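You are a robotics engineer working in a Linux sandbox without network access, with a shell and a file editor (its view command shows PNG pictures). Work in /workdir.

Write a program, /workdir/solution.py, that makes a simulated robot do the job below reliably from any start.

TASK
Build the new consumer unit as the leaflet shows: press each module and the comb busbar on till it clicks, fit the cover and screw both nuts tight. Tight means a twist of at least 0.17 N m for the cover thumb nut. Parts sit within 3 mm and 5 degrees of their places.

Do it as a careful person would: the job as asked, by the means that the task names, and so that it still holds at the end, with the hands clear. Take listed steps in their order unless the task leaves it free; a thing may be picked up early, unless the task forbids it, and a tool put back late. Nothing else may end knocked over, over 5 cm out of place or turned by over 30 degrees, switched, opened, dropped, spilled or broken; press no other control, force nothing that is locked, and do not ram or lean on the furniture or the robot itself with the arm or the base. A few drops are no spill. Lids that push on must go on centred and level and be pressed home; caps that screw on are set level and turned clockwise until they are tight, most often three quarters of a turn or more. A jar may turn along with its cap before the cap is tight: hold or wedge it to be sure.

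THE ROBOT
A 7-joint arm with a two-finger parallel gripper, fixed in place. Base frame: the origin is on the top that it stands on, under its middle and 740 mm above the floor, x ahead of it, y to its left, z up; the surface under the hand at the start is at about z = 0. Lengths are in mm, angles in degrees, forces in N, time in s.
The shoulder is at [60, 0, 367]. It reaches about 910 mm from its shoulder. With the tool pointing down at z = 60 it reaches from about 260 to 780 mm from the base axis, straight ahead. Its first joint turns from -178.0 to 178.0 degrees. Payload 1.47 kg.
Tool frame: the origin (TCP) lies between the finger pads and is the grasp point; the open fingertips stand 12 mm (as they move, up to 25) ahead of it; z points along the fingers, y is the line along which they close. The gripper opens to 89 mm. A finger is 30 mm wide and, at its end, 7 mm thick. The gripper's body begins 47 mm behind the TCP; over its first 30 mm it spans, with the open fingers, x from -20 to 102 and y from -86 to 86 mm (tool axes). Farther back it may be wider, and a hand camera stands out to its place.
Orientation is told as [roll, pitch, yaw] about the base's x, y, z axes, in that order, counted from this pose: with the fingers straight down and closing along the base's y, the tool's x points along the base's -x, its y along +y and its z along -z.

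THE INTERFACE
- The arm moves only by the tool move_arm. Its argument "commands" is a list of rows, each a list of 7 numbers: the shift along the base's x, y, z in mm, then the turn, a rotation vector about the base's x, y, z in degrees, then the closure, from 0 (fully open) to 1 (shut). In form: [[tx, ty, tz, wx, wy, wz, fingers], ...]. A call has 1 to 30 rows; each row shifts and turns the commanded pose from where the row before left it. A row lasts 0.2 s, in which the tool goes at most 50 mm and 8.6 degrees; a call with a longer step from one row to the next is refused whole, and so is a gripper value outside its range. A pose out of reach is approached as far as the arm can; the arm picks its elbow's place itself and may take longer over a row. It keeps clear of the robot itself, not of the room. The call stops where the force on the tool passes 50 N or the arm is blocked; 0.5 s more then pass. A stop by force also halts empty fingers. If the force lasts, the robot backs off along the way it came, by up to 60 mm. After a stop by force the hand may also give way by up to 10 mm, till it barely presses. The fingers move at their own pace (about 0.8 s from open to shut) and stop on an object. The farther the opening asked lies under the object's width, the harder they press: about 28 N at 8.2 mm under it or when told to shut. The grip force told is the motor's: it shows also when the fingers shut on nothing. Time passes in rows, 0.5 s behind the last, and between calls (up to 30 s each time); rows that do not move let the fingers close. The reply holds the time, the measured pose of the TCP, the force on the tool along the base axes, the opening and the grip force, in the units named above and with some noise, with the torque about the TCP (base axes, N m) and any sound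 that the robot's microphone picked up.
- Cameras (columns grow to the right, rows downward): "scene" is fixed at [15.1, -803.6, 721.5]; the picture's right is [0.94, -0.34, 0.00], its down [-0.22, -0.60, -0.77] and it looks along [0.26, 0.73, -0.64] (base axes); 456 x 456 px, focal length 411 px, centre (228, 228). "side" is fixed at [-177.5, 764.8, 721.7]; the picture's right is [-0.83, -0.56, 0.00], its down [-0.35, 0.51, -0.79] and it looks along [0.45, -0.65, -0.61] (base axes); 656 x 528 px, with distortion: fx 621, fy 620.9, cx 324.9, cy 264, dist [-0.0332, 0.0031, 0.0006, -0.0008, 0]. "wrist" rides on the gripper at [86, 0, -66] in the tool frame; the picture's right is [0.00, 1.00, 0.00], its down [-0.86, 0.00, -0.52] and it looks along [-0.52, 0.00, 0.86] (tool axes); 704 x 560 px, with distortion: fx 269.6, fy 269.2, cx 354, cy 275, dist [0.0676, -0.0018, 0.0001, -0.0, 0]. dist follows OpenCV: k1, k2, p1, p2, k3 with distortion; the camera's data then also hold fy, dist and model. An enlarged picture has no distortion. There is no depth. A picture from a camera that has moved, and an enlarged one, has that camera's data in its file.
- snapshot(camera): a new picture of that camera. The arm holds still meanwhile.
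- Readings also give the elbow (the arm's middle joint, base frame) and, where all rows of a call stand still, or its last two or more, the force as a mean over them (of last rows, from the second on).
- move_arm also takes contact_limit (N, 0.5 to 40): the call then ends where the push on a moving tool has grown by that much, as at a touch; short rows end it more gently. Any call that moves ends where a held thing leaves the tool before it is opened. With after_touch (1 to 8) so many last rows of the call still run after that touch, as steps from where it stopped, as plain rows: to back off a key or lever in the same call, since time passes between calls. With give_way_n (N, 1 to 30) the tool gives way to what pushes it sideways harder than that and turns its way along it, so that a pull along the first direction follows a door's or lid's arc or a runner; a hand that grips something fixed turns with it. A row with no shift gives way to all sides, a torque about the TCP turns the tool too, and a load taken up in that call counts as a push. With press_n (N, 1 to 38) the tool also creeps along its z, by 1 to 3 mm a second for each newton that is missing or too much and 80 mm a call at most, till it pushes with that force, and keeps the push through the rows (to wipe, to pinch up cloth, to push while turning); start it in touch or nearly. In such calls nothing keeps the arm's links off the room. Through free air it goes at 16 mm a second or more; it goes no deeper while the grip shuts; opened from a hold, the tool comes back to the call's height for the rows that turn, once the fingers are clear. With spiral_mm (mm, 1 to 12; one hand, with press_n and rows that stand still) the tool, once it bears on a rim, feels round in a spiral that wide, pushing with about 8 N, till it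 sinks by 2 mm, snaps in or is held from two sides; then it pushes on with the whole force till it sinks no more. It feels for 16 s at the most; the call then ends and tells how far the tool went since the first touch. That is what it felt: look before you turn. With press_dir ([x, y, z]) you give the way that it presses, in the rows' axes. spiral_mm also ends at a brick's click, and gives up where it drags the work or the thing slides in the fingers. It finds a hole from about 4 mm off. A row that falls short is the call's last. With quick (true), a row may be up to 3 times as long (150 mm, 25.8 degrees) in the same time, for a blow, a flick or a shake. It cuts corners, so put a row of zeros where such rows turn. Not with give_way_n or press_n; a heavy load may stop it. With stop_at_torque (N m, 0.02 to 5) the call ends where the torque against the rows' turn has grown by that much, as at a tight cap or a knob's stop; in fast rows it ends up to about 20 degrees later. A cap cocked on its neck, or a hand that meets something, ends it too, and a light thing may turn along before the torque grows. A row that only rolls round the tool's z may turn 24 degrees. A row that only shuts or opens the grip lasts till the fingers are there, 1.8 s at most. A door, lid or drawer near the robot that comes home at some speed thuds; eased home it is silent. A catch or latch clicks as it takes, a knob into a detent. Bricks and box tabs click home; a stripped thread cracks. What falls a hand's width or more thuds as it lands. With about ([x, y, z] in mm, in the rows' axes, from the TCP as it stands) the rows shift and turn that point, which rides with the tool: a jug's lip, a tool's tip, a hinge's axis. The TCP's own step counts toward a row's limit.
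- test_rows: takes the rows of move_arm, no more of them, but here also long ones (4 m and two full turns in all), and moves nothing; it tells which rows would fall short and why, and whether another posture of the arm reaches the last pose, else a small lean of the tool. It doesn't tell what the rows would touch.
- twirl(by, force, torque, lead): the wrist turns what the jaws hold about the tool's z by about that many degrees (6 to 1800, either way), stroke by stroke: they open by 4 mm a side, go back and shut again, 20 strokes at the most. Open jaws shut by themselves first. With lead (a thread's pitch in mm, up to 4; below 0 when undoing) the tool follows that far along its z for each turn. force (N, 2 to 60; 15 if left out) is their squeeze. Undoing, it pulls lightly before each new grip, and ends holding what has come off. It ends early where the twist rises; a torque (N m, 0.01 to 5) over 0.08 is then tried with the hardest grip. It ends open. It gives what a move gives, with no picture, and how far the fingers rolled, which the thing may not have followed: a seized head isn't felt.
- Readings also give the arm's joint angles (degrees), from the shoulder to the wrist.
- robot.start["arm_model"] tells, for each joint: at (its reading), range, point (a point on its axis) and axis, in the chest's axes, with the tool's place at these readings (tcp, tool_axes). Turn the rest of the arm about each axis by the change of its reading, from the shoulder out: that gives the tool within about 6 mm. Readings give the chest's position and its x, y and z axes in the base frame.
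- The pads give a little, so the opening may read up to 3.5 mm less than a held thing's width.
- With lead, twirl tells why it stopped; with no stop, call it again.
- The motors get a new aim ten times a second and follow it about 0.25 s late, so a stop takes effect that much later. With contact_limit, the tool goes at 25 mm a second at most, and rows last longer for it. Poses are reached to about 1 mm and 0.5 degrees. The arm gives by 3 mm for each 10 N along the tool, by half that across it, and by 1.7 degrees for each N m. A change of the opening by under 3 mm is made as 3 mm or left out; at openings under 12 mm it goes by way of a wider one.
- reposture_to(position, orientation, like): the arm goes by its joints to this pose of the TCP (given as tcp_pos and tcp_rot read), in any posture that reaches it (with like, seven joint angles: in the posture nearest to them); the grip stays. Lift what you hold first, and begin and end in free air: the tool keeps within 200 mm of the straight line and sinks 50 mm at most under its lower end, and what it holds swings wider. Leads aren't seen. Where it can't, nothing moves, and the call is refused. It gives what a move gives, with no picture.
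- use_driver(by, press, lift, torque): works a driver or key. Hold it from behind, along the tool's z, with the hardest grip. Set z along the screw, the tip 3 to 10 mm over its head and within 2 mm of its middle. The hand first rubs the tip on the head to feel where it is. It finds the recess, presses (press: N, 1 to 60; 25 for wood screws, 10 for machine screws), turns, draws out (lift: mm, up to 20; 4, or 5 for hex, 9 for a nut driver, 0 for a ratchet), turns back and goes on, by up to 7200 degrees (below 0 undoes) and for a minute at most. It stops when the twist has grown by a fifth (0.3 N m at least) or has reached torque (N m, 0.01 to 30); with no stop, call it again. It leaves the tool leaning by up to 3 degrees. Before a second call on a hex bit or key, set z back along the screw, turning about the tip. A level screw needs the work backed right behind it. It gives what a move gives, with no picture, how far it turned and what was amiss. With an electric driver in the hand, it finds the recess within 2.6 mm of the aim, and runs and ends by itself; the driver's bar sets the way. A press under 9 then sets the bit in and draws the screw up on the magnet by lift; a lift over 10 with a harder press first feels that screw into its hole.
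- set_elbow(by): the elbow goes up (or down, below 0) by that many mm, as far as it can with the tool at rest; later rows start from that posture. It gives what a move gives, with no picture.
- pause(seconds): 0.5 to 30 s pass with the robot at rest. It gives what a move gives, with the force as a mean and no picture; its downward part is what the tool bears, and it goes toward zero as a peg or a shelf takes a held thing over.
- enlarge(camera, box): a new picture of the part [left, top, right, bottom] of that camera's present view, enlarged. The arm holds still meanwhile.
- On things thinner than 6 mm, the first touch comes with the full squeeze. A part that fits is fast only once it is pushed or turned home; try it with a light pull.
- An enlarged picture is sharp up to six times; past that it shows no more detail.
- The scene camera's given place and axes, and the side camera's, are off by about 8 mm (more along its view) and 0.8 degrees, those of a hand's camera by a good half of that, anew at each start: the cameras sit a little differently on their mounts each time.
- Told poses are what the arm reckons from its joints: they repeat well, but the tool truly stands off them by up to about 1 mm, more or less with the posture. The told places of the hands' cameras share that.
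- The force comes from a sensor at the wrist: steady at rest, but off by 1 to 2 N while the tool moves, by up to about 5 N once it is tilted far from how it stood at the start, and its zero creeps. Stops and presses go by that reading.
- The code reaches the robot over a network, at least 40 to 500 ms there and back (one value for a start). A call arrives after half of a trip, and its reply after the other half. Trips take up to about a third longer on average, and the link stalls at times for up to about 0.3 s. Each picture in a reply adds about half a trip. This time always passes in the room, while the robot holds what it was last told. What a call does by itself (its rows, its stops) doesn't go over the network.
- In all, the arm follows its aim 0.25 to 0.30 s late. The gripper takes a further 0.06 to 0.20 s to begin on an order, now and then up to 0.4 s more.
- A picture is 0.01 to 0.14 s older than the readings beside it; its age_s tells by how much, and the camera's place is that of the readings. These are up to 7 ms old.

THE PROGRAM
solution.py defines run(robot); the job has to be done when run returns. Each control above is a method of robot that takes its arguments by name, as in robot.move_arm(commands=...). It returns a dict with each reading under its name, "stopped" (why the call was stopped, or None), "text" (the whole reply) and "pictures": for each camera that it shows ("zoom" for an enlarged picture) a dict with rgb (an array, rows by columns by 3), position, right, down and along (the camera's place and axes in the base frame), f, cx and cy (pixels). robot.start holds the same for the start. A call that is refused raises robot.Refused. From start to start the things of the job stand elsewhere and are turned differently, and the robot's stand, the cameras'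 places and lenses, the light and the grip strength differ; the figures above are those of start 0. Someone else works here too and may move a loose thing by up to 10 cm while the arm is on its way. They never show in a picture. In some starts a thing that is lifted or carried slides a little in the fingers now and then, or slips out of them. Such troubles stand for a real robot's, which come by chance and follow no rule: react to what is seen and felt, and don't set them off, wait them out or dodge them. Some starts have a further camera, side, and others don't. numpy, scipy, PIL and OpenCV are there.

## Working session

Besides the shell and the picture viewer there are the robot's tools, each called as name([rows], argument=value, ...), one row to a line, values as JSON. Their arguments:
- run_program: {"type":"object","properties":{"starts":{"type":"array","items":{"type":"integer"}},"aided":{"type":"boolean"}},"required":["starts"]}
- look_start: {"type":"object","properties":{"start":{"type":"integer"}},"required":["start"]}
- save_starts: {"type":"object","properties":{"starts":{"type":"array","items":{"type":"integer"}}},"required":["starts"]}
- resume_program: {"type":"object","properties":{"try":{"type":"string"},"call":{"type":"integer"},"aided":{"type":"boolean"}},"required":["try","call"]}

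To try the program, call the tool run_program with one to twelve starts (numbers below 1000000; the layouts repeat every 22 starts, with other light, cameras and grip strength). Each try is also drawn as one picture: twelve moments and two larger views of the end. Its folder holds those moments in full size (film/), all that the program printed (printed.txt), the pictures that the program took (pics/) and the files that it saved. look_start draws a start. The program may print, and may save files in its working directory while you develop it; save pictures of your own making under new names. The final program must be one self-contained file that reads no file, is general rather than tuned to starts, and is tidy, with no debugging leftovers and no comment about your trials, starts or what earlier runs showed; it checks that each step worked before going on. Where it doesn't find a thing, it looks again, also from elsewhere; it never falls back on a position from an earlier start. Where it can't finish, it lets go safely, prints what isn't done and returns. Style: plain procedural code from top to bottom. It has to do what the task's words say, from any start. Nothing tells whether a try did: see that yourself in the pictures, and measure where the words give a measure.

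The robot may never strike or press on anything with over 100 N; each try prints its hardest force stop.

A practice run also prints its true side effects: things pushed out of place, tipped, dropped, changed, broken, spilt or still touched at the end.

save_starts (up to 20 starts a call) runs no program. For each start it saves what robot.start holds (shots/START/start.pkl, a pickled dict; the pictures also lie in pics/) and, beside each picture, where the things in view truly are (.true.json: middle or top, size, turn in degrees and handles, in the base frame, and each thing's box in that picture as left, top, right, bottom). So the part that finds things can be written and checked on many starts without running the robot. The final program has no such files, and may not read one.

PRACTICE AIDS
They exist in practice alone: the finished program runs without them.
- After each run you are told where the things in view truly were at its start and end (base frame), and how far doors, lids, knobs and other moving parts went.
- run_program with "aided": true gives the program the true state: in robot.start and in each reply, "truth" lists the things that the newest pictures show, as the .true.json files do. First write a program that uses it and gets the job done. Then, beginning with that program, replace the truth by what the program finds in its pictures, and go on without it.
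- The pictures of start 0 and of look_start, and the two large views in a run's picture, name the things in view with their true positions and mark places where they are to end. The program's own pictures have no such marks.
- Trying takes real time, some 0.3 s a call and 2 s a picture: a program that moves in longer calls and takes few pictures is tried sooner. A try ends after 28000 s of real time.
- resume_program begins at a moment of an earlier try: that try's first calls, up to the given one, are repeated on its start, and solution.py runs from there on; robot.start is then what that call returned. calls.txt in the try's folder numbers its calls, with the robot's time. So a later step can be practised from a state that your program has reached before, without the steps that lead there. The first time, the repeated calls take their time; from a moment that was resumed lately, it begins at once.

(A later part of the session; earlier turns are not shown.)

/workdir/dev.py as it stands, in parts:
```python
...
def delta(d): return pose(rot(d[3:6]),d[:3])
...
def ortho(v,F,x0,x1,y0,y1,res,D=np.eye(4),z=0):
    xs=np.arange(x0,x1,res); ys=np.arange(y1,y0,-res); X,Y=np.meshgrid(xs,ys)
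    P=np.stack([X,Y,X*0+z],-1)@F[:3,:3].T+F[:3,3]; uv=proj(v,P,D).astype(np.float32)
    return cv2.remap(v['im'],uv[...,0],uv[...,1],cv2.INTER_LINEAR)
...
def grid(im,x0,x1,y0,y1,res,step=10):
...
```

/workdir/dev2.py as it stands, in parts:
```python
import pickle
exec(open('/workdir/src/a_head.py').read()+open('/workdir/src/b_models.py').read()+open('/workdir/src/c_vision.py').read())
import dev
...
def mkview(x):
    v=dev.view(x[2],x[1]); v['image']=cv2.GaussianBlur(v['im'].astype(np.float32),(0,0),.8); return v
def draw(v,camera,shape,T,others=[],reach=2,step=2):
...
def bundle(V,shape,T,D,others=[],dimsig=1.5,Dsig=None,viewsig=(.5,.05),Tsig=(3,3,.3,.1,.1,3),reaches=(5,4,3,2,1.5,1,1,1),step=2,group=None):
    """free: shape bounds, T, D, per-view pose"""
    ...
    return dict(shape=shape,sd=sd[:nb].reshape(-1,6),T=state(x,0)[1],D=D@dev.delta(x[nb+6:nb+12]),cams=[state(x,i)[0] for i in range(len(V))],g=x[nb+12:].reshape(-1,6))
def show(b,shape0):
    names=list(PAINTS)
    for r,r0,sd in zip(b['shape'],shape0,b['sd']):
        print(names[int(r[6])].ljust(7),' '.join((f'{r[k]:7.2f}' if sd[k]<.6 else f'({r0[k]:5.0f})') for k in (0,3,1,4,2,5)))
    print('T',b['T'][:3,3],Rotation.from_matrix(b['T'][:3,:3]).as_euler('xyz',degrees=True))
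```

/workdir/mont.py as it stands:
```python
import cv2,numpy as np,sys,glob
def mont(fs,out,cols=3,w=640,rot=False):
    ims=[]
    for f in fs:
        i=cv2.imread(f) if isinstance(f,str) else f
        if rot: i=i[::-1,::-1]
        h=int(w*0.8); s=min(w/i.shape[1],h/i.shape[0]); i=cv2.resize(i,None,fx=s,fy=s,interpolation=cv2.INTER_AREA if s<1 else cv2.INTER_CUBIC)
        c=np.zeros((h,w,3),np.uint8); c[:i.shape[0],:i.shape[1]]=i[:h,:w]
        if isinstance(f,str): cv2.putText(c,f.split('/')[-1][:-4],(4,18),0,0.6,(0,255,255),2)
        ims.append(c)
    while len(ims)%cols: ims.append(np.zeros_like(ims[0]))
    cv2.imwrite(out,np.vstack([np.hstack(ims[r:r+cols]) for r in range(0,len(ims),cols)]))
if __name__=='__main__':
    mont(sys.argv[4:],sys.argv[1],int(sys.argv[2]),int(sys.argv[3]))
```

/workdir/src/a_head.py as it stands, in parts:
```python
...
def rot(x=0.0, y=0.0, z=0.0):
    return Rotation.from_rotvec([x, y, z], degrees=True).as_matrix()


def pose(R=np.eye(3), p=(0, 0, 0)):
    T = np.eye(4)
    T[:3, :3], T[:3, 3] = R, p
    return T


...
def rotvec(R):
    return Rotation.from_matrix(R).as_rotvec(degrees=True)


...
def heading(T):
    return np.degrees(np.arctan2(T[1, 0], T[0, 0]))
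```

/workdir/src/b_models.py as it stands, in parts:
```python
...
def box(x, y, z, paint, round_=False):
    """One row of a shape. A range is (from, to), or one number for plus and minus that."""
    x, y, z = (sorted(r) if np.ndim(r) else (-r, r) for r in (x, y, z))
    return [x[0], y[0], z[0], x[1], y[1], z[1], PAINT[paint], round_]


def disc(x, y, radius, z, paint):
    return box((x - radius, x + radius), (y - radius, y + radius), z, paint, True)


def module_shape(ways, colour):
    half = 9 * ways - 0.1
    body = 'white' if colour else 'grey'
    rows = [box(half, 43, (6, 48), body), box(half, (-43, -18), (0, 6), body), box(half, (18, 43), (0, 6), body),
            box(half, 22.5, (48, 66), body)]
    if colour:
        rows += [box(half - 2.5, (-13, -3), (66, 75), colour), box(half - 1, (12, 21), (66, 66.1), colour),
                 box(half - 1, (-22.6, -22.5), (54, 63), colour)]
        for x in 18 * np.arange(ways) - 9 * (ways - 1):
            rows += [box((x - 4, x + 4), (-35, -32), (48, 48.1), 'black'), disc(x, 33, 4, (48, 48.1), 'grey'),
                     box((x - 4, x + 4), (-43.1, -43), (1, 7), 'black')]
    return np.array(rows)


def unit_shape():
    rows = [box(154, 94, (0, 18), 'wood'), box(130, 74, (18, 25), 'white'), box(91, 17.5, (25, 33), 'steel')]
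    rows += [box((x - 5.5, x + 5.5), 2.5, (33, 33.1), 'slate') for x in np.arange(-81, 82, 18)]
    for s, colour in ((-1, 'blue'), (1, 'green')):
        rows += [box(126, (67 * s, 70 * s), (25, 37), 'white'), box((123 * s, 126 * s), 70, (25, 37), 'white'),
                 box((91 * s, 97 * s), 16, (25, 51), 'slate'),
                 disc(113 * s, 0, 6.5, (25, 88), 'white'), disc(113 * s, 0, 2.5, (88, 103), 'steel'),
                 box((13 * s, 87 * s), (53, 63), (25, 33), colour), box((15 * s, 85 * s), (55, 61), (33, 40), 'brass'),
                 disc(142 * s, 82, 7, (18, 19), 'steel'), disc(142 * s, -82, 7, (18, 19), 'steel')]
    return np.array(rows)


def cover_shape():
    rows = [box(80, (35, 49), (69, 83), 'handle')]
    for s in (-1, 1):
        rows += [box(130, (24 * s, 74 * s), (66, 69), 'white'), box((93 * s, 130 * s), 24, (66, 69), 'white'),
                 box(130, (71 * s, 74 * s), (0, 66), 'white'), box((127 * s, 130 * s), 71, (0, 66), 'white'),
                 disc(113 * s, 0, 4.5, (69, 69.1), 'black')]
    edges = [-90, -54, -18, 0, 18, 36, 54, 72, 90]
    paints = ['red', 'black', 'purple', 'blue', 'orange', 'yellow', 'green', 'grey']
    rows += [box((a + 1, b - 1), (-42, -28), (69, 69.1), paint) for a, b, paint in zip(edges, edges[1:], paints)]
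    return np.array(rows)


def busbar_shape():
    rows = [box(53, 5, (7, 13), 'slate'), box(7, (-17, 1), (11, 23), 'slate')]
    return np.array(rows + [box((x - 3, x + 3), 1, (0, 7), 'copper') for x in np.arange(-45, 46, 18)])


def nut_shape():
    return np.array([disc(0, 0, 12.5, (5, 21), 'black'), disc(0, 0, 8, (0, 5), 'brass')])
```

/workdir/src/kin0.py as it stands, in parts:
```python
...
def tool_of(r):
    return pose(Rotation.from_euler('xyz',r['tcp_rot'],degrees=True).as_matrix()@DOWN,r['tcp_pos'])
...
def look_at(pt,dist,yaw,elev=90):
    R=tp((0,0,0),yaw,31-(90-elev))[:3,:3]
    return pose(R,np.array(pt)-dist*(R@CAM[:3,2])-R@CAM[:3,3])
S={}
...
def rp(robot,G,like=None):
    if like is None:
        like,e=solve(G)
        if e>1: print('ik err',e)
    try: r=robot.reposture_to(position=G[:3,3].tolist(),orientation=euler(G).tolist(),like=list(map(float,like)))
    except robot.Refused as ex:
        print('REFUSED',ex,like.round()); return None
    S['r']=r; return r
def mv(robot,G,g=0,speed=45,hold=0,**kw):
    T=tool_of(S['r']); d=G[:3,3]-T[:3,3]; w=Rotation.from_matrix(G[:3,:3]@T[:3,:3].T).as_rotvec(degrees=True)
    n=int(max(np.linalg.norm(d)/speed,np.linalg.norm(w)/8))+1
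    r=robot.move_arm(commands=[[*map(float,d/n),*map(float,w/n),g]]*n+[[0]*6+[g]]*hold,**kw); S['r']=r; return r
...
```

```bash
cd /workdir; python3 - <<'E'
import re
s=open('src/b_models.py').read()
a=s.index('def unit_shape'); b=s.index('def cover_shape')
s=s[:a]+'''def unit_shape():
    rows = [box(154, 94, (0, 18), 'wood'), box(130, 74, (18, 26), 'white'), box(91, 17.5, (26, 33.5), 'white')]
    rows += [box((x - 5.5, x + 5.5), 2.5, (33.5, 33.6), 'slate') for x in np.arange(-81, 82, 18)]
    for s, colour in ((-1, 'blue'), (1, 'green')):
        rows += [box(126.4, (67 * s, 70.3 * s), (26, 37), 'white'), box((123 * s, 126.4 * s), 70.3, (26, 37), 'white'),
                 box((90.8 * s, 97.7 * s), 15.8, (26, 51), 'slate'),
                 disc(113 * s, 0, 7, (26, 88.8), 'white'), disc(113 * s, 0, 3, (88.8, 103), 'white'),
                 box((13 * s, 87 * s), (53.6, 62.5), (26, 33.2), colour),
                 box((15.2 * s, 84.9 * s), (55.9, 60.8), (33.2, 40.5), 'brass'),
                 disc(143 * s, 83, 7.2, (18, 18.4), 'white'), disc(143 * s, -83, 7.2, (18, 18.4), 'white')]
    return np.array(rows)


'''+s[b:]
open('src/b_models.py','w').write(s)
E
python3 - <<'E'
from dev2 import *
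C=np.array([-.55,-.8,.79])
def load(f):
    V=[mkview(x) for x in pickle.load(open(f,'rb'))]
    for v in V: v['T'][:3,3]-=C
    return V
V=load('runs/006_start0/o.pkl'); idx=[i for i in range(45) if i%5]
D=dev.delta([5.5,-0.91,4.,-0.1,-0.03,-0.5]); T=pose(rot(z=-90),(309.8,0.3,0))
sh=unit_shape(); W=[V[i] for i in idx]
b=bundle(W,sh,T,D,Dsig=[3,3,3,.5,.5,.5],group=[i//5 for i in idx],Tsig=(3,3,1,.2,.2,3),dimsig=1e-3)
D=b['D'];print(D[:3,3],rotvec(D[:3,:3]),b['T'][:3,3],heading(b['T'])); np.save('D0.npy',D)
V=load('runs/007_start0/o.pkl')
def centre(R,c,sh):
    m=(sh[:,:3].min(0)+sh[:,3:6].max(0))/2; return pose(R,np.array(c)-R@m)
ims=[]
for nm,ids,sh,R,c in (('yel',range(21,30,2),module_shape(1,'yellow'),rot(z=-71),(157,379,45.5)),
   ('rcd',range(11,20,2),module_shape(2,'black'),rot(z=-92),(250,-319,45.5)),
   ('iso',range(1,10,2),module_shape(2,'red'),rot(z=-21+0)@rot(y=0)@np.array([[0,1,0],[0,0,1],[1,0,0]])@rot(z=0),(402,190,18)),
   ('blk',range(31,38,2),module_shape(1,None),rot(z=175),(436,5,33)),
   ('bus',range(39,48,2),busbar_shape(),rot(z=-179)@rot(x=28),(501,-359,8)),
   ('nut',range(49,54,2),nut_shape(),rot(),(278,-487,10.5)),
   ('cov',range(55,60,2),cover_shape(),rot(z=-131),(438,400,41.5))):
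    if nm=='iso':
        z=rot(z=-21)@[0,1,0]; R=np.c_[[0,0,1],np.cross(z,[0,0,1]),z]
        if R[0,1]<0: R=R@rot(z=180)
    W=[V[i] for i in ids]; print('---',nm)
    b=bundle(W,sh,centre(R,c,sh),D,viewsig=(.3,.02),Tsig=(1,1,.2,.1,.1,2) if nm!='bus' else (2,2,2,2,.1,1),dimsig=2,reaches=(5,5,5,4,3,2,2,1.5,1,1),step=1.5)
    show(b,sh); ims+=[draw(W[i],b['cams'][i],b['shape'],b['T']) for i in (0,1)]
mont(ims[:8]+ims[8:10]+ims[11:13],'v/a.png',4,490)
E
```

```text
res [0.13 0.25 0.44]
[ 5.48 -0.67  1.86] [-0.1  -0.04 -0.56] [309.75   0.55   0.12] -89.88478216108606
--- yel
res [0.03 0.07 0.13]
white     -8.77    8.81  -42.89   43.01 (    6)   45.76
white     -9.03    9.05  -40.32 (  -18)   -3.79 (    6)
white     -8.94    8.95 (   18)   41.53 (    0) (    6)
white     -8.78    8.82  -22.37   22.61 (   48)   65.79
yellow    -6.53    6.57  -15.12   -4.65   67.25   74.01
yellow    -8.23    8.25   12.12   21.13 (   66)   66.16
yellow    -7.17    7.24 (  -23)  -22.71   52.08   63.21
black     -4.35    4.42  -36.41  -33.22 (   48)   45.96
grey      -4.03    4.05   29.27   36.93 (   48)   45.99
black     -4.46    4.52 (  -43) (  -43) (    1) (    7)
T [156.03 378.57   7.84] [  0.01  -0.01 -71.21]
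--- rcd
res [0.05 0.09 0.18]
white    -17.81   17.64  -42.45   43.54    6.46   45.68
white    -17.84   17.62 (  -43)  -19.75 (    0) (    6)
white   (  -18) (   18)   19.72 (   43) (    0) (    6)
white    -17.87   17.75  -21.94   23.09 (   48)   65.53
black    -15.52   15.38  -14.72   -4.32   66.99   73.55
black    -17.27   17.13   12.55   21.56 (   66)   65.85
black    -16.16   16.08 (  -23)  -23.00   52.65   63.86
black    -13.21   -4.71  -35.49  -32.54 (   48) (   48)
grey     -13.11   -5.06   29.62   37.55 (   48)   45.80
black    -13.43   -4.66 (  -43) (  -43) (    1) (    7)
black      4.61   13.27  -35.91  -32.73 (   48)   46.08
grey       4.90   12.96   29.67   37.49 (   48)   45.81
black      4.56   13.35 (  -43) (  -43) (    1) (    7)
T [ 250.1  -318.43    7.9 ] [ -0.    -0.01 -91.78]
--- iso
res [0.05 0.1  0.21]
white    -18.25   16.71  -41.33   44.72    5.30   46.36
white   (  -18)   16.93  -41.25  -16.87    0.46 (    6)
white   (  -18)   16.77   19.46   44.65    0.35    3.94
white    -17.84   16.66  -20.85   24.17 (   48)   66.48
red     (  -15)   14.29  -13.56   -3.00 (   66)   74.89
red     (  -17)   17.53   13.82   22.71 (   66)   66.87
red     (  -17)   15.62 (  -23)  -21.11   52.57   63.52
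black   (  -13) (   -5) (  -35) (  -32) (   48)   48.10
grey    (  -13) (   -5) (   29)   38.75 (   48)   48.20
black   (  -13) (   -5) (  -43) (  -43)    2.46    7.41
black   (    5) (   13)  -34.78  -31.54 (   48)   46.68
grey    (    5) (   13) (   29) (   37) (   48)   47.74
black   (    5) (   13) (  -43) (  -43)    2.43    7.38
T [393.69 153.87  18.03] [-116.3   -89.95   16.81]
--- blk
res [0.03 0.05 0.08]
grey      -8.79 (    9)  -43.13 (   43)    5.07   45.61
grey    (   -9) (    9) (  -43) (  -18) (    0) (    6)
grey    (   -9) (    9) (   18) (   43) (    0) (    6)
grey      -8.80 (    9) (  -22) (   22) (   48)   65.69
T [436.03   5.18  -0.03] [ -0.    -0.01 174.99]
--- bus
res [0.3  0.48 0.77]
slate   (  -53) (   53) (   -5) (    5) (    7) (   13)
slate   (   -7) (    7) (  -17) (    1) (   11) (   23)
copper  (  -48) (  -42) (   -1) (    1) (    0) (    7)
copper  (  -30) (  -24) (   -1) (    1) (    0) (    7)
copper  (  -12) (   -6) (   -1) (    1) (    0) (    7)
copper  (    6) (   12) (   -1) (    1) (    0) (    7)
copper  (   24) (   30) (   -1) (    1) (    0) (    7)
copper  (   42) (   48) (   -1) (    1) (    0) (    7)
T [ 502.19 -368.93    0.21] [  27.7     0.02 -178.64]
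--- nut
res [0.02 0.05 0.09]
black   (  -12) (   12) (  -12) (   12)    7.72   19.84
brass   (   -8) (    8) (   -8) (    8) (    0) (    5)
T [ 278.5  -487.03    0.01] [ 0. -0. -0.]
--- cov
res [0.03 0.06 0.16]
handle  (  -80) (   80)   38.97   54.66   69.01   81.34
white   -129.01  129.33  -72.68  -22.37 (   66)   67.16
white   -129.21  -91.07 (  -24) (   24)   64.35   66.80
white   ( -130) (  130)  -72.16 (  -71) (    0) (   66)
white   -129.21 ( -127) (  -71) (   71) (    0)   66.79
black   -116.73 -108.94   -3.00    4.85 (   69)   67.77
white   -129.21  129.40   23.92   74.13   65.25   66.80
white     90.68 (  130) (  -24) (   24) (   66) (   69)
white   -128.89  128.81 (   71)   74.25 (    0)   66.60
white   (  127)  129.68 (  -71) (   71) (    0) (   66)
black   (  108) (  118) (   -4) (    4) (   69) (   69)
red      -88.33  -55.31  -43.56  -30.20 (   69)   68.00
black    -52.42  -19.36  -43.56  -30.18 (   69)   68.00
purple   -16.46   -1.37  -43.59  -30.15 (   69)   68.00
blue       1.54   16.62  -43.57  -30.17 (   69)   68.00
orange    19.51   34.61  -43.58  -30.16 (   69)   68.00
yellow    37.49   52.57  -43.55  -30.19 (   69)   67.99
green     55.43   70.55  -43.58  -30.16 (   69)   67.99
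grey      73.37   88.56  -43.64  -30.10 (   69)   67.99
T [435.78 400.8   -0.18] [   0.01   -0.06 -130.78]
```

View /workdir/v/a.png

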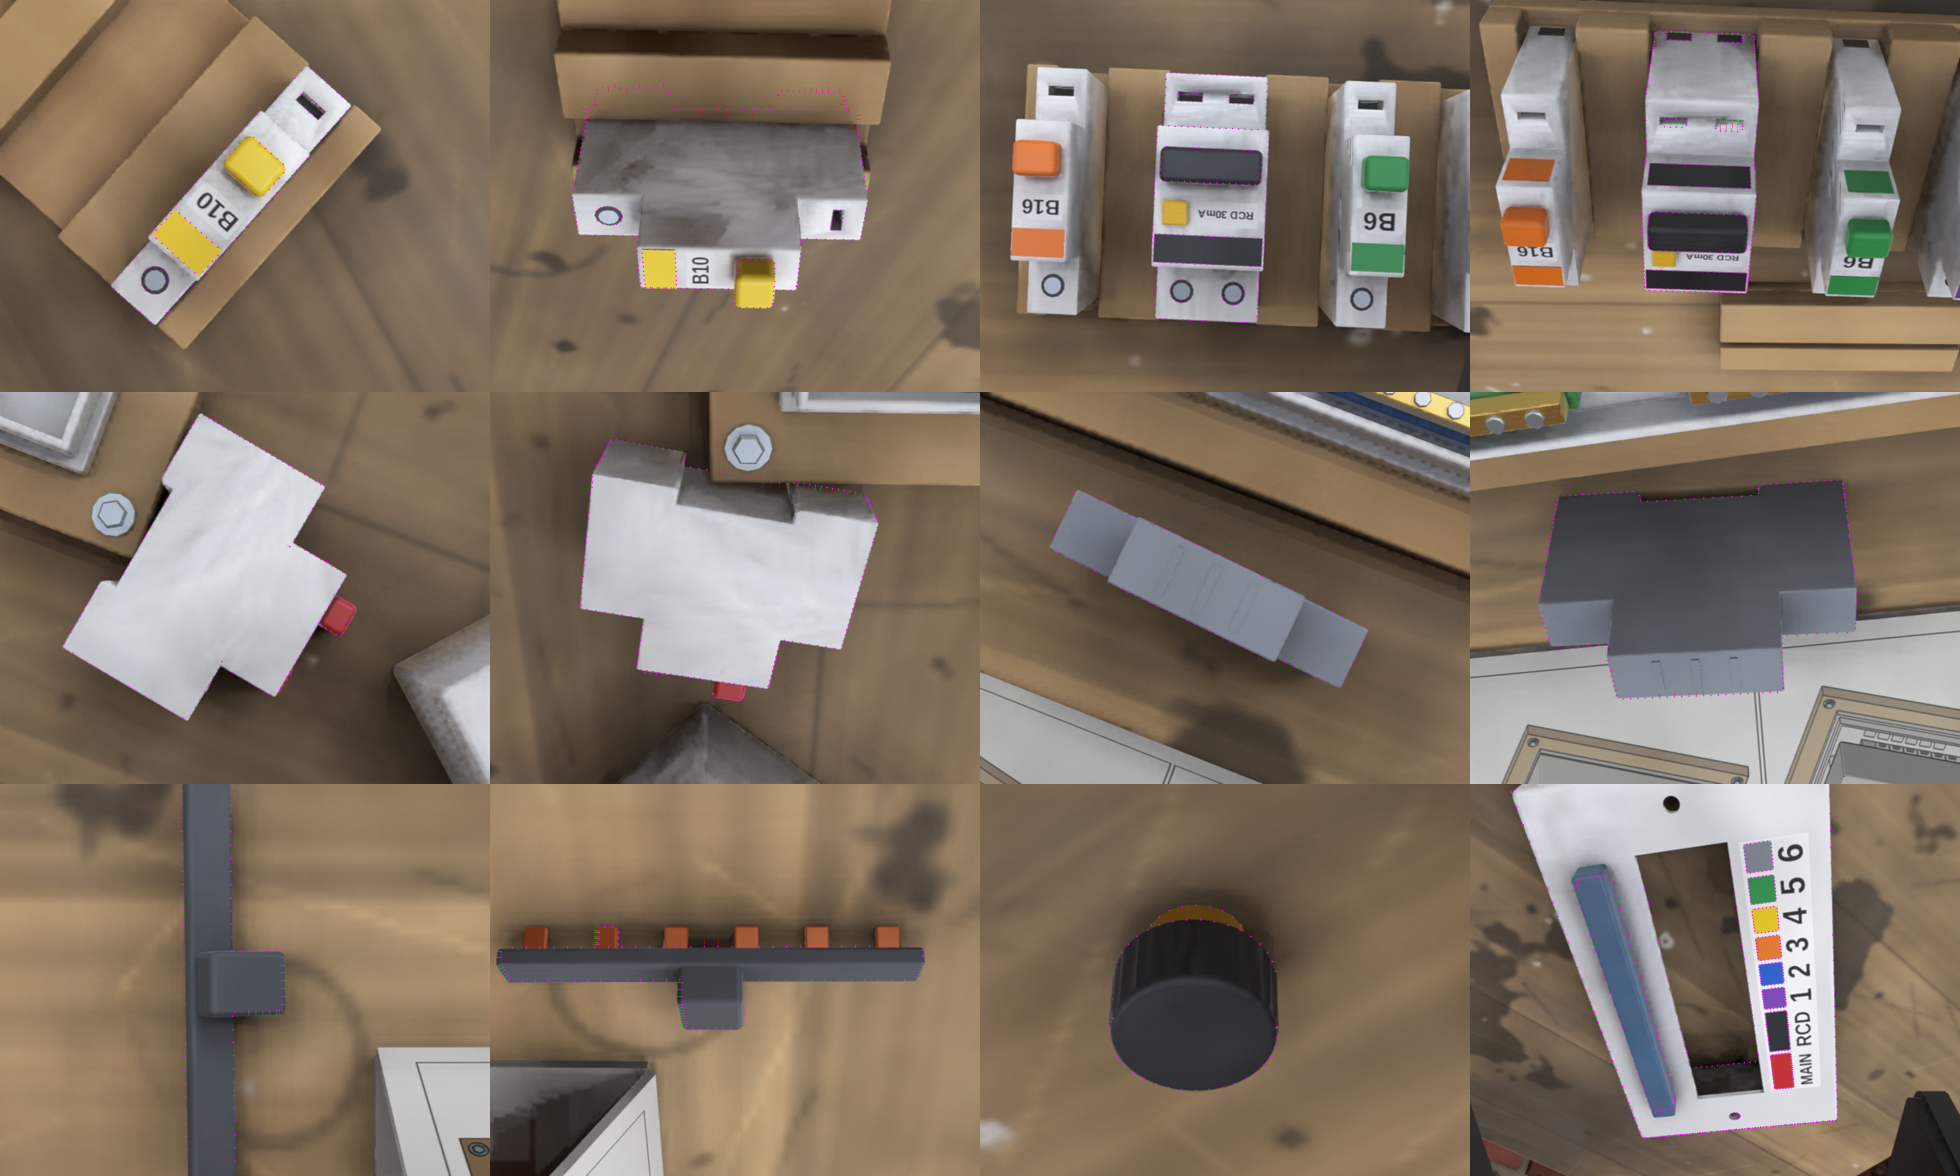

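```bash
cd /workdir; python3 - <<'E'
s=open('src/b_models.py').read()
a=s.index('def module_shape'); b=s.index('def unit_shape')
s=s[:a]+'''def module_shape(ways, colour):
    half = 9 * ways - 0.2
    body = 'white' if colour else 'grey'
    rows = [box(half, 43, (5, 45.9), body), box(half, (-43, -18.2), (0, 5), body), box(half, (18.2, 43), (0, 5), body),
            box(half, 22.5, (45.9, 65.8), body)]
    if colour:
        rows += [box(half - 2.3, (-15.2, -4.8), (65.8, 74.1), colour), box(half - 0.6, (12, 21), (65.8, 66.1), colour),
                 box(half - 1.6, (-22.8, -22.5), (52.2, 63.3), colour)]
        for x in 18 * np.arange(ways) - 9 * (ways - 1):
            rows += [box((x - 4.4, x + 4.4), (-36.5, -33.3), (45.9, 46), 'black'), disc(x, 33, 4, (45.9, 46), 'grey'),
                     box((x - 4.5, x + 4.5), (-43.2, -43), (2, 7), 'black')]
    return np.array(rows)


'''+s[b:]
a=s.index('def cover_shape'); b=s.index('def busbar_shape')
s=s[:a]+'''def cover_shape():
    rows = [box(80, (38.2, 53.8), (67, 81.4), 'handle')]
    for s in (-1, 1):
        rows += [box(129.4, (23.2 * s, 73.4 * s), (63, 67), 'white'), box((91 * s, 129.4 * s), 23.2, (63, 67), 'white'),
                 box(129.4, (71 * s, 73.4 * s), (0, 63), 'white'), box((127 * s, 129.4 * s), 71, (0, 63), 'white'),
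                 disc(113 * s, 0, 3.9, (67, 67.4), 'black')]
    edges = [-90, -54, -18, 0, 18, 36, 54, 72, 90]
    paints = ['red', 'black', 'purple', 'blue', 'orange', 'yellow', 'green', 'grey']
    rows += [box((a + 1.45, b - 1.45), (-44.3, -30.9), (67.6, 67.9), p) for a, b, p in zip(edges, edges[1:], paints)]
    return np.array(rows)


'''+s[b:]
open('src/b_models.py','w').write(s)
s=open('dev2.py').read()
s=s.replace("if sd[k]<.6 else","if sd[k]<lim else").replace("def show(b,shape0):","def show(b,shape0,lim=.6):")
s+='''
C0=np.array([-.55,-.8,.79])
def load(f):
    V=[mkview(x) for x in pickle.load(open(f,'rb'))]
    for v in V: v['T'][:3,3]-=C0
    return V
def centre(R,c,sh):
    m=(sh[:,:3].min(0)+sh[:,3:6].max(0))/2; return pose(R,np.array(c)-R@m)
'''
open('dev2.py','w').write(s)
E
python3 - <<'E'
from dev2 import *
V=load('runs/006_start0/o.pkl'); idx=[i for i in range(45) if i%5]
D=np.load('D0.npy'); T=pose(rot(z=-90),(309.8,0.5,0))
sh=unit_shape(); W=[V[i] for i in idx]
b=bundle(W,sh,T,D,Dsig=[3,3,1e-3,.5,.5,.5],group=[i//5 for i in idx],Tsig=(3,3,1e-3,.01,.01,3),dimsig=1,reaches=(3,2,2,1.5,1,1,1,1,1,1))
D1=b['D'];print(D1[:3,3],rotvec(D1[:3,:3])); print(b['g'][:,:3].T); k=[1,3,7,12,13,14,15,16,18,19,20,22,23,24,25,27,28,29]; b['shape']=b['shape'][k]; b['sd']=b['sd'][k]; show(b,sh[k],.4)
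V=load('runs/007_start0/o.pkl')
sh=busbar_shape()
for ids in ((39,41),(43,45,47)):
    W=[V[i] for i in ids]
    b=bundle(W,sh,centre(rot(z=-179)@rot(x=28),(501,-359,8),sh),D,viewsig=(.2,.02),Tsig=(2,2,1,1,.1,1),dimsig=2,reaches=(5,5,5,4,3,2,2,1.5,1,1,1,1),step=1.)
    show(b,sh,1.9)
sh=cover_shape(); W=[V[i] for i in (55,57,59)]
b=bundle(W,sh,centre(rot(z=-131),(438,400,41),sh),D,viewsig=(.3,.02),Tsig=(1,1,.2,.1,.1,2),dimsig=2,reaches=(5,5,5,4,3,2,2,1.5,1,1),step=1.5); b['shape']=b['shape'][:12]; show(b,sh,1.2)
sh=nut_shape(); W=[V[i] for i in (49,51,53)]
b=bundle(W,sh,centre(rot(),(278,-487,10.5),sh),D,viewsig=(.3,.02),Tsig=(1,1,.2,.1,.1,2),dimsig=2,reaches=(5,5,5,4,3,2,2,1.5,1,1),step=1.5); show(b,sh,1.9)
E
```

```text
res [0.07 0.13 0.3 ]
[ 5.61 -0.76  1.86] [-0.12 -0.06 -0.52]
[[-0.07 -0.12  0.04  0.07 -0.07 -0.13  0.01  0.39 -0.11]
 [-0.16  0.03  0.18 -0.33  0.17  0.13 -0.06 -0.11  0.14]
 [-0.13 -0.11 -0.24 -0.07  0.04 -0.2  -0.29  0.47  0.23]]
white   -129.94  129.95  -73.87   73.78   17.78   25.75
slate    -86.59  -75.53   -2.50    2.50 (   34)   33.61
slate    -14.54   -3.50   -2.49    2.51 (   34)   33.60
slate     75.60   86.60   -2.51    2.49 (   34)   33.60
white   -126.37  126.45  -70.36 (  -67) (   26)   36.91
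white   -126.23 ( -123)  -70.22   70.02 (   26)   37.15
slate    -97.76  -90.75  -15.64   15.77 (   26)   50.83
white   -120.19 -106.11   -7.56    7.64 (   26)   88.87
blue     -87.13  -13.18   53.85   62.11   26.11   32.86
brass    -84.96  -15.34   56.22   60.99   32.55   40.28
white   -150.71 ( -136)   76.74   89.51 (   18)   18.34
white   ( -126)  126.33 (   67)   70.30 (   26)   37.04
white   (  123)  126.44  -70.35   70.37 (   26)   36.90
slate     91.00   97.77  -15.74   15.78   26.21   51.06
white    106.10  120.02   -7.66    7.64 (   26)   88.91
green     13.04   87.04   53.77   62.48   26.20   34.35
brass     15.08   85.10   56.02   61.00   34.44   40.26
white    135.96  150.40   75.85   90.22 (   18)   18.29
T [309.72   0.56   0.  ] [ -0.    -0.   -89.91]
res [0.24 0.53 0.87]
slate    -52.00   52.00   -6.00    4.00    8.00   13.00
slate     -8.00    8.00  -16.00    2.00 (   11)   22.00
copper   -48.00  -42.00   -1.00    1.00    0.00 (    7)
copper  (  -30) (  -24) (   -1) (    1) (    0) (    7)
copper  (  -12) (   -6) (   -1) (    1) (    0) (    7)
copper  (    6) (   12) (   -1) (    1) (    0) (    7)
copper  (   24) (   30) (   -1) (    1) (    0) (    7)
copper  (   42) (   48) (   -1) (    1) (    0) (    7)
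T [ 502.14 -368.79    0.65] [  28.16   -0.   -178.64]
res [0.25 0.48 0.68]
slate    -52.00   53.00   -7.00    5.00    8.00   12.00
slate     -8.00    8.00  -17.00    2.00    8.00   22.00
copper  (  -48) (  -42) (   -1) (    1) (    0) (    7)
copper   -30.00  -24.00   -1.00    1.00    0.00 (    7)
copper   -12.00   -6.00   -1.00    0.00    0.00 (    7)
copper     6.00   12.00   -1.00    1.00    0.00 (    7)
copper    23.00   29.00   -1.00    0.00    0.00 (    7)
copper    42.00   48.00   -1.00    1.00    0.00 (    7)
T [ 502.51 -368.81    0.47] [  27.74    0.02 -178.62]
res [0.03 0.07 0.17]
handle   -86.19   84.73   38.10   53.80   68.33   80.66
white   -129.37  129.75  -73.80  -23.17   64.69   65.84
white   -129.32  -91.14  -22.83   22.24   63.43   65.91
white   -128.69  129.36  -73.31 (  -71) (    0) (   63)
white   ( -129) ( -127) (  -71) (   71) (    0) (   63)
black   -116.76 -108.98   -3.80    3.89 (   67)   66.99
white   -129.26  129.66   22.99   73.36   64.59   65.99
white     91.05  129.17 (  -23) (   23)   63.00   66.97
white   -129.41  129.42 (   71)   72.97 (    0) (   63)
white   (  127) (  129) (  -71) (   71) (    0) (   63)
black    109.33  116.96   -3.94    3.83 (   67)   67.12
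red      -88.34  -55.31  -44.48  -31.11 (   68)   67.28
T [436.61 400.27   0.26] [   0.     -0.01 -130.77]
res [0.02 0.05 0.09]
black    -11.96   12.99  -12.80   12.71    7.72   19.84
brass     -7.47    8.43   -8.65    8.63   -0.44 (    5)
T [ 278.5  -487.03    0.01] [ 0. -0. -0.]
```

```bash
cd /workdir; sed -i 's/    return \[x\[0\], y\[0\], z\[0\], x\[1\], y\[1\], z\[1\], PAINT\[paint\], round_\]/    return np.array([x[0], y[0], z[0], x[1], y[1], z[1], PAINT[paint], round_], float)/' src/b_models.py
sed -i "s/box(80, (38.2, 53.8), (67, 81.4), 'handle')/box(85.5, (38.1, 53.8), (66.6, 81.2), 'handle')/; s/(63, 67), 'white'/(63, 66.6), 'white'/g; s/(67, 67.4), 'black'/(66.8, 67), 'black'/; s/(67.6, 67.9), p/(67.2, 67.5), p/; s/(-44.3, -30.9)/(-44.4, -31)/; s/disc(0, 0, 12.5, (5, 21), 'black'), disc(0, 0, 8, (0, 5), 'brass')/disc(0, 0, 12.5, (7.6, 20.2), 'black'), disc(0, 0, 8.2, (0, 7.6), 'brass')/; s/(55.9, 60.8), (33.2, 40.5)/(56, 61), (33.5, 40.3)/; s/(53.6, 62.5), (26, 33.2)/(53.8, 62.3), (26, 33.5)/; s/130, 74, (18, 26)/130, 73.9, (18, 25.8)/; s/(26, /(25.8, /g" src/b_models.py
python3 - <<'E'
from dev2 import *
D=np.load('D0.npy')
V=load('runs/007_start0/o.pkl')
sh=busbar_shape()
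W=[V[i] for i in (39,41,43,45,47)]
b=bundle(W,sh,centre(rot(z=-179)@rot(x=28),(501,-359,8),sh),D,viewsig=(.2,.02),Tsig=(2,2,1,.3,.1,1),dimsig=2,reaches=(5,5,5,4,3,2,2,1.5,1,1,1,1),step=1.)
show(b,sh,1.9)
ims=[draw(W[i],b['cams'][i],b['shape'],b['T'],step=1) for i in (0,1,3,4)]
V2=load('runs/006_start0/o.pkl')
mont(ims+[V2[i]['im'][...,::-1] for i in (45,48)],'v/a.png',3,560)
F=pose()
a=(-300,850,-560,560,1.3)
cv2.imwrite('v/b.png',np.hstack([dev.grid(dev.ortho(V[i],F,*a,D,z),*a,50) for i,z in ((60,0),(66,100))]))
E
```

```text
res [0.04 0.09 0.16]
slate    -52.86   52.72   -6.31    5.20    8.32   12.70
slate     -7.78    7.83  -16.19    3.37    8.30   22.26
copper   -48.08  -41.99   -1.00   -0.06    0.02 (    7)
copper   -30.11  -24.02   -1.00   -0.03    0.02 (    7)
copper   -12.18   -6.03   -1.00   -0.02    0.05 (    7)
copper     5.84   11.96 (   -1)   -0.11   -0.00 (    7)
copper    23.86   29.88   -0.57    0.20    0.16 (    7)
copper    41.84   47.95 (   -1)   -0.19   -0.04 (    7)
T [ 502.32 -368.47   -0.09] [  27.93    0.01 -178.62]
```

View /workdir/v/a.png

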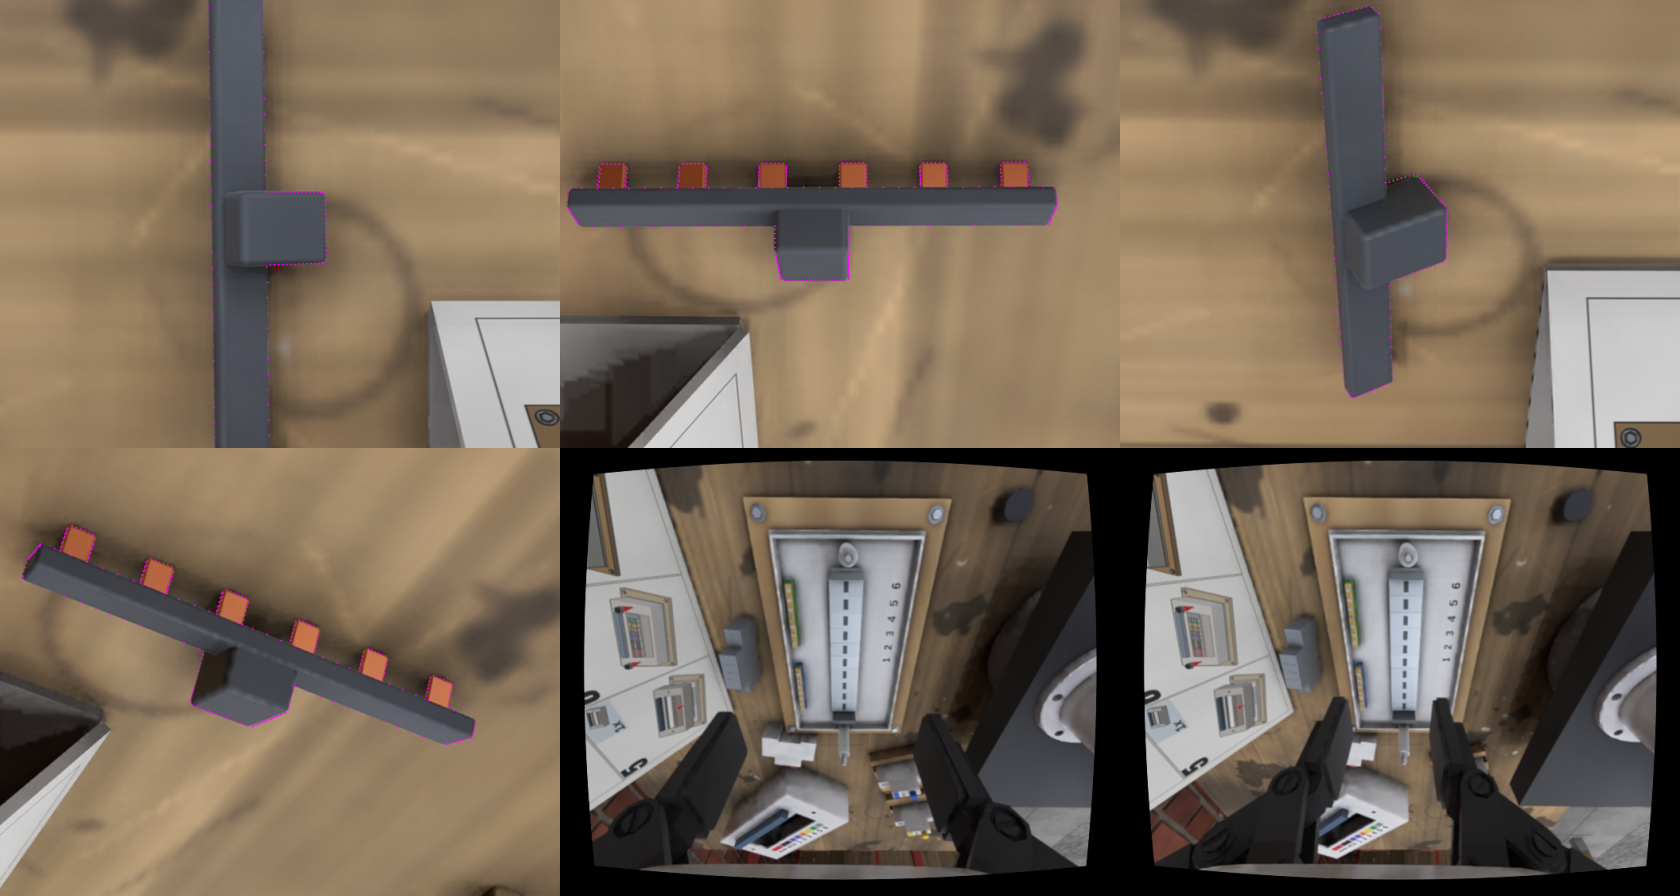

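View /workdir/v/b.png

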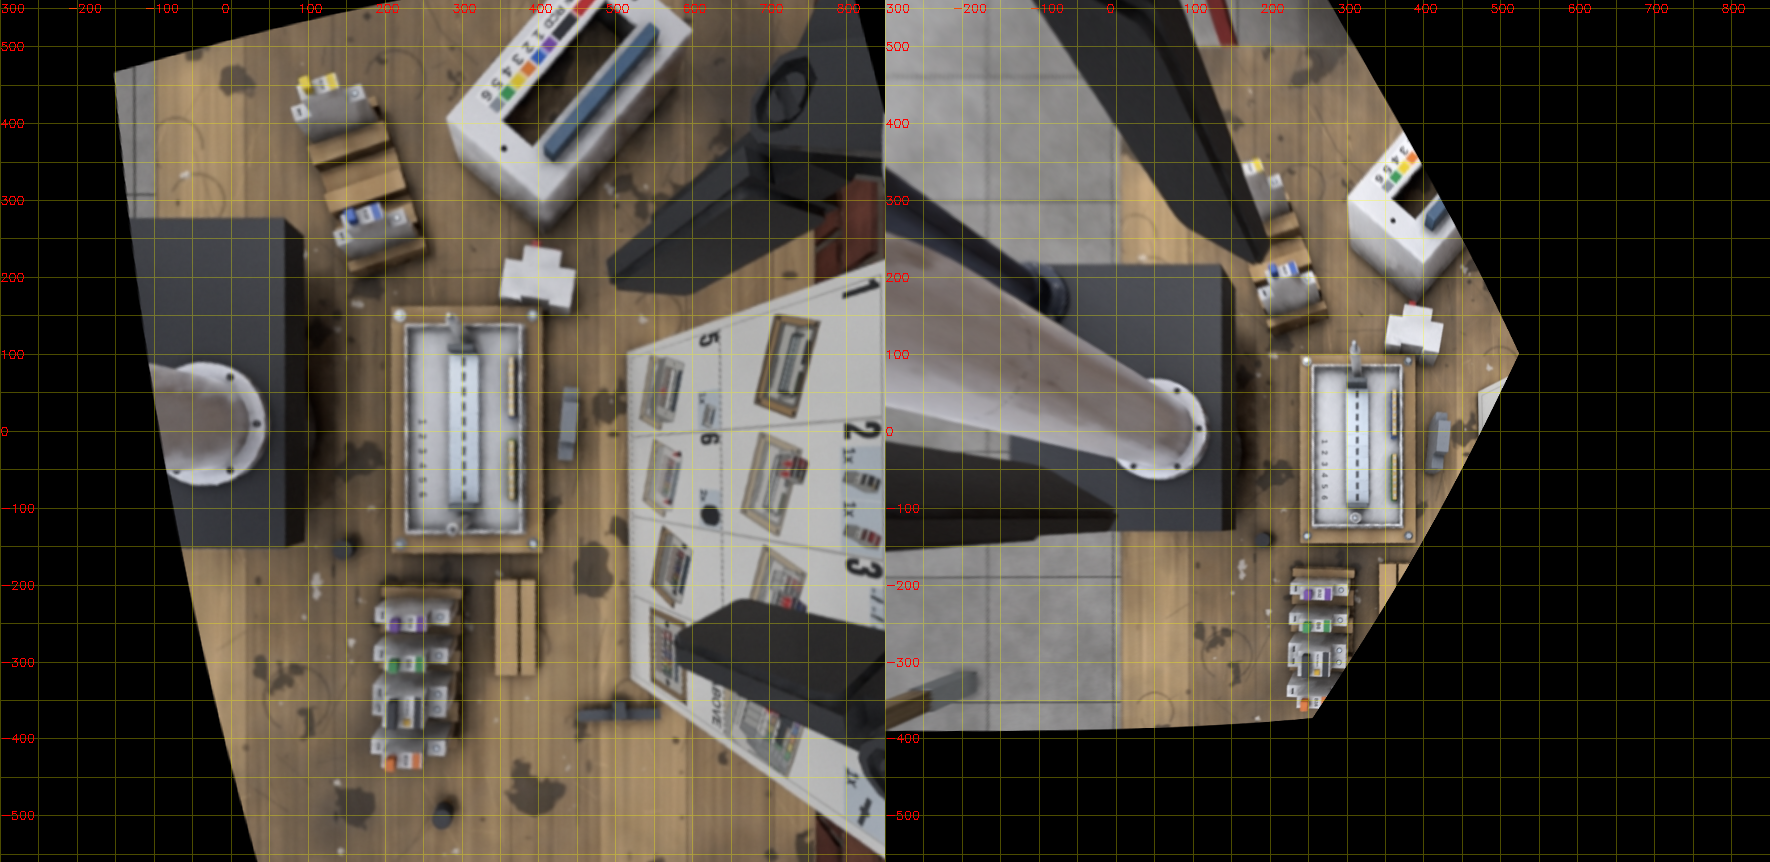

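```bash
cd /workdir; python3 - <<'E'
s=open('src/b_models.py').read()
a=s.index('def busbar_shape'); b=s.index('def nut_shape')
s=s[:a]+'''def busbar_shape():
    rows = [box(52.8, 5.75, (8.3, 12.7), 'slate'), box(7.8, (-15.6, 3.9), (8.3, 22.3), 'slate')]
    return np.array(rows + [box((x - 3, x + 3), 0.55, (0, 8.3), 'copper') for x in np.arange(-45, 46, 18)])


'''+s[b:]
open('src/b_models.py','w').write(s)
E
cat > src/e3.py <<'E'
def run(robot):
    S['r']=robot.start; out=[]; truth=list(robot.start.get('truth',[]))
    T=tool_of(S['r']); T[2,3]=400; mv(robot,T)
    for az in range(-115,100,35):
        a=np.radians(az); G=look_at((60+440*np.cos(a),440*np.sin(a),0),500,az-90)
        if rp(robot,G) is None: continue
        r=robot.snapshot(camera='wrist'); truth+=r.get('truth',[])
        out.append(('s',tool_of(S['r']),r['pictures']['wrist'],S['r']['finger_gap']))
    pickle.dump((out,truth),open('o.pkl','wb'))
E
cat src/kin0.py src/e3.py > solution.py
```

```text
(no output)
```

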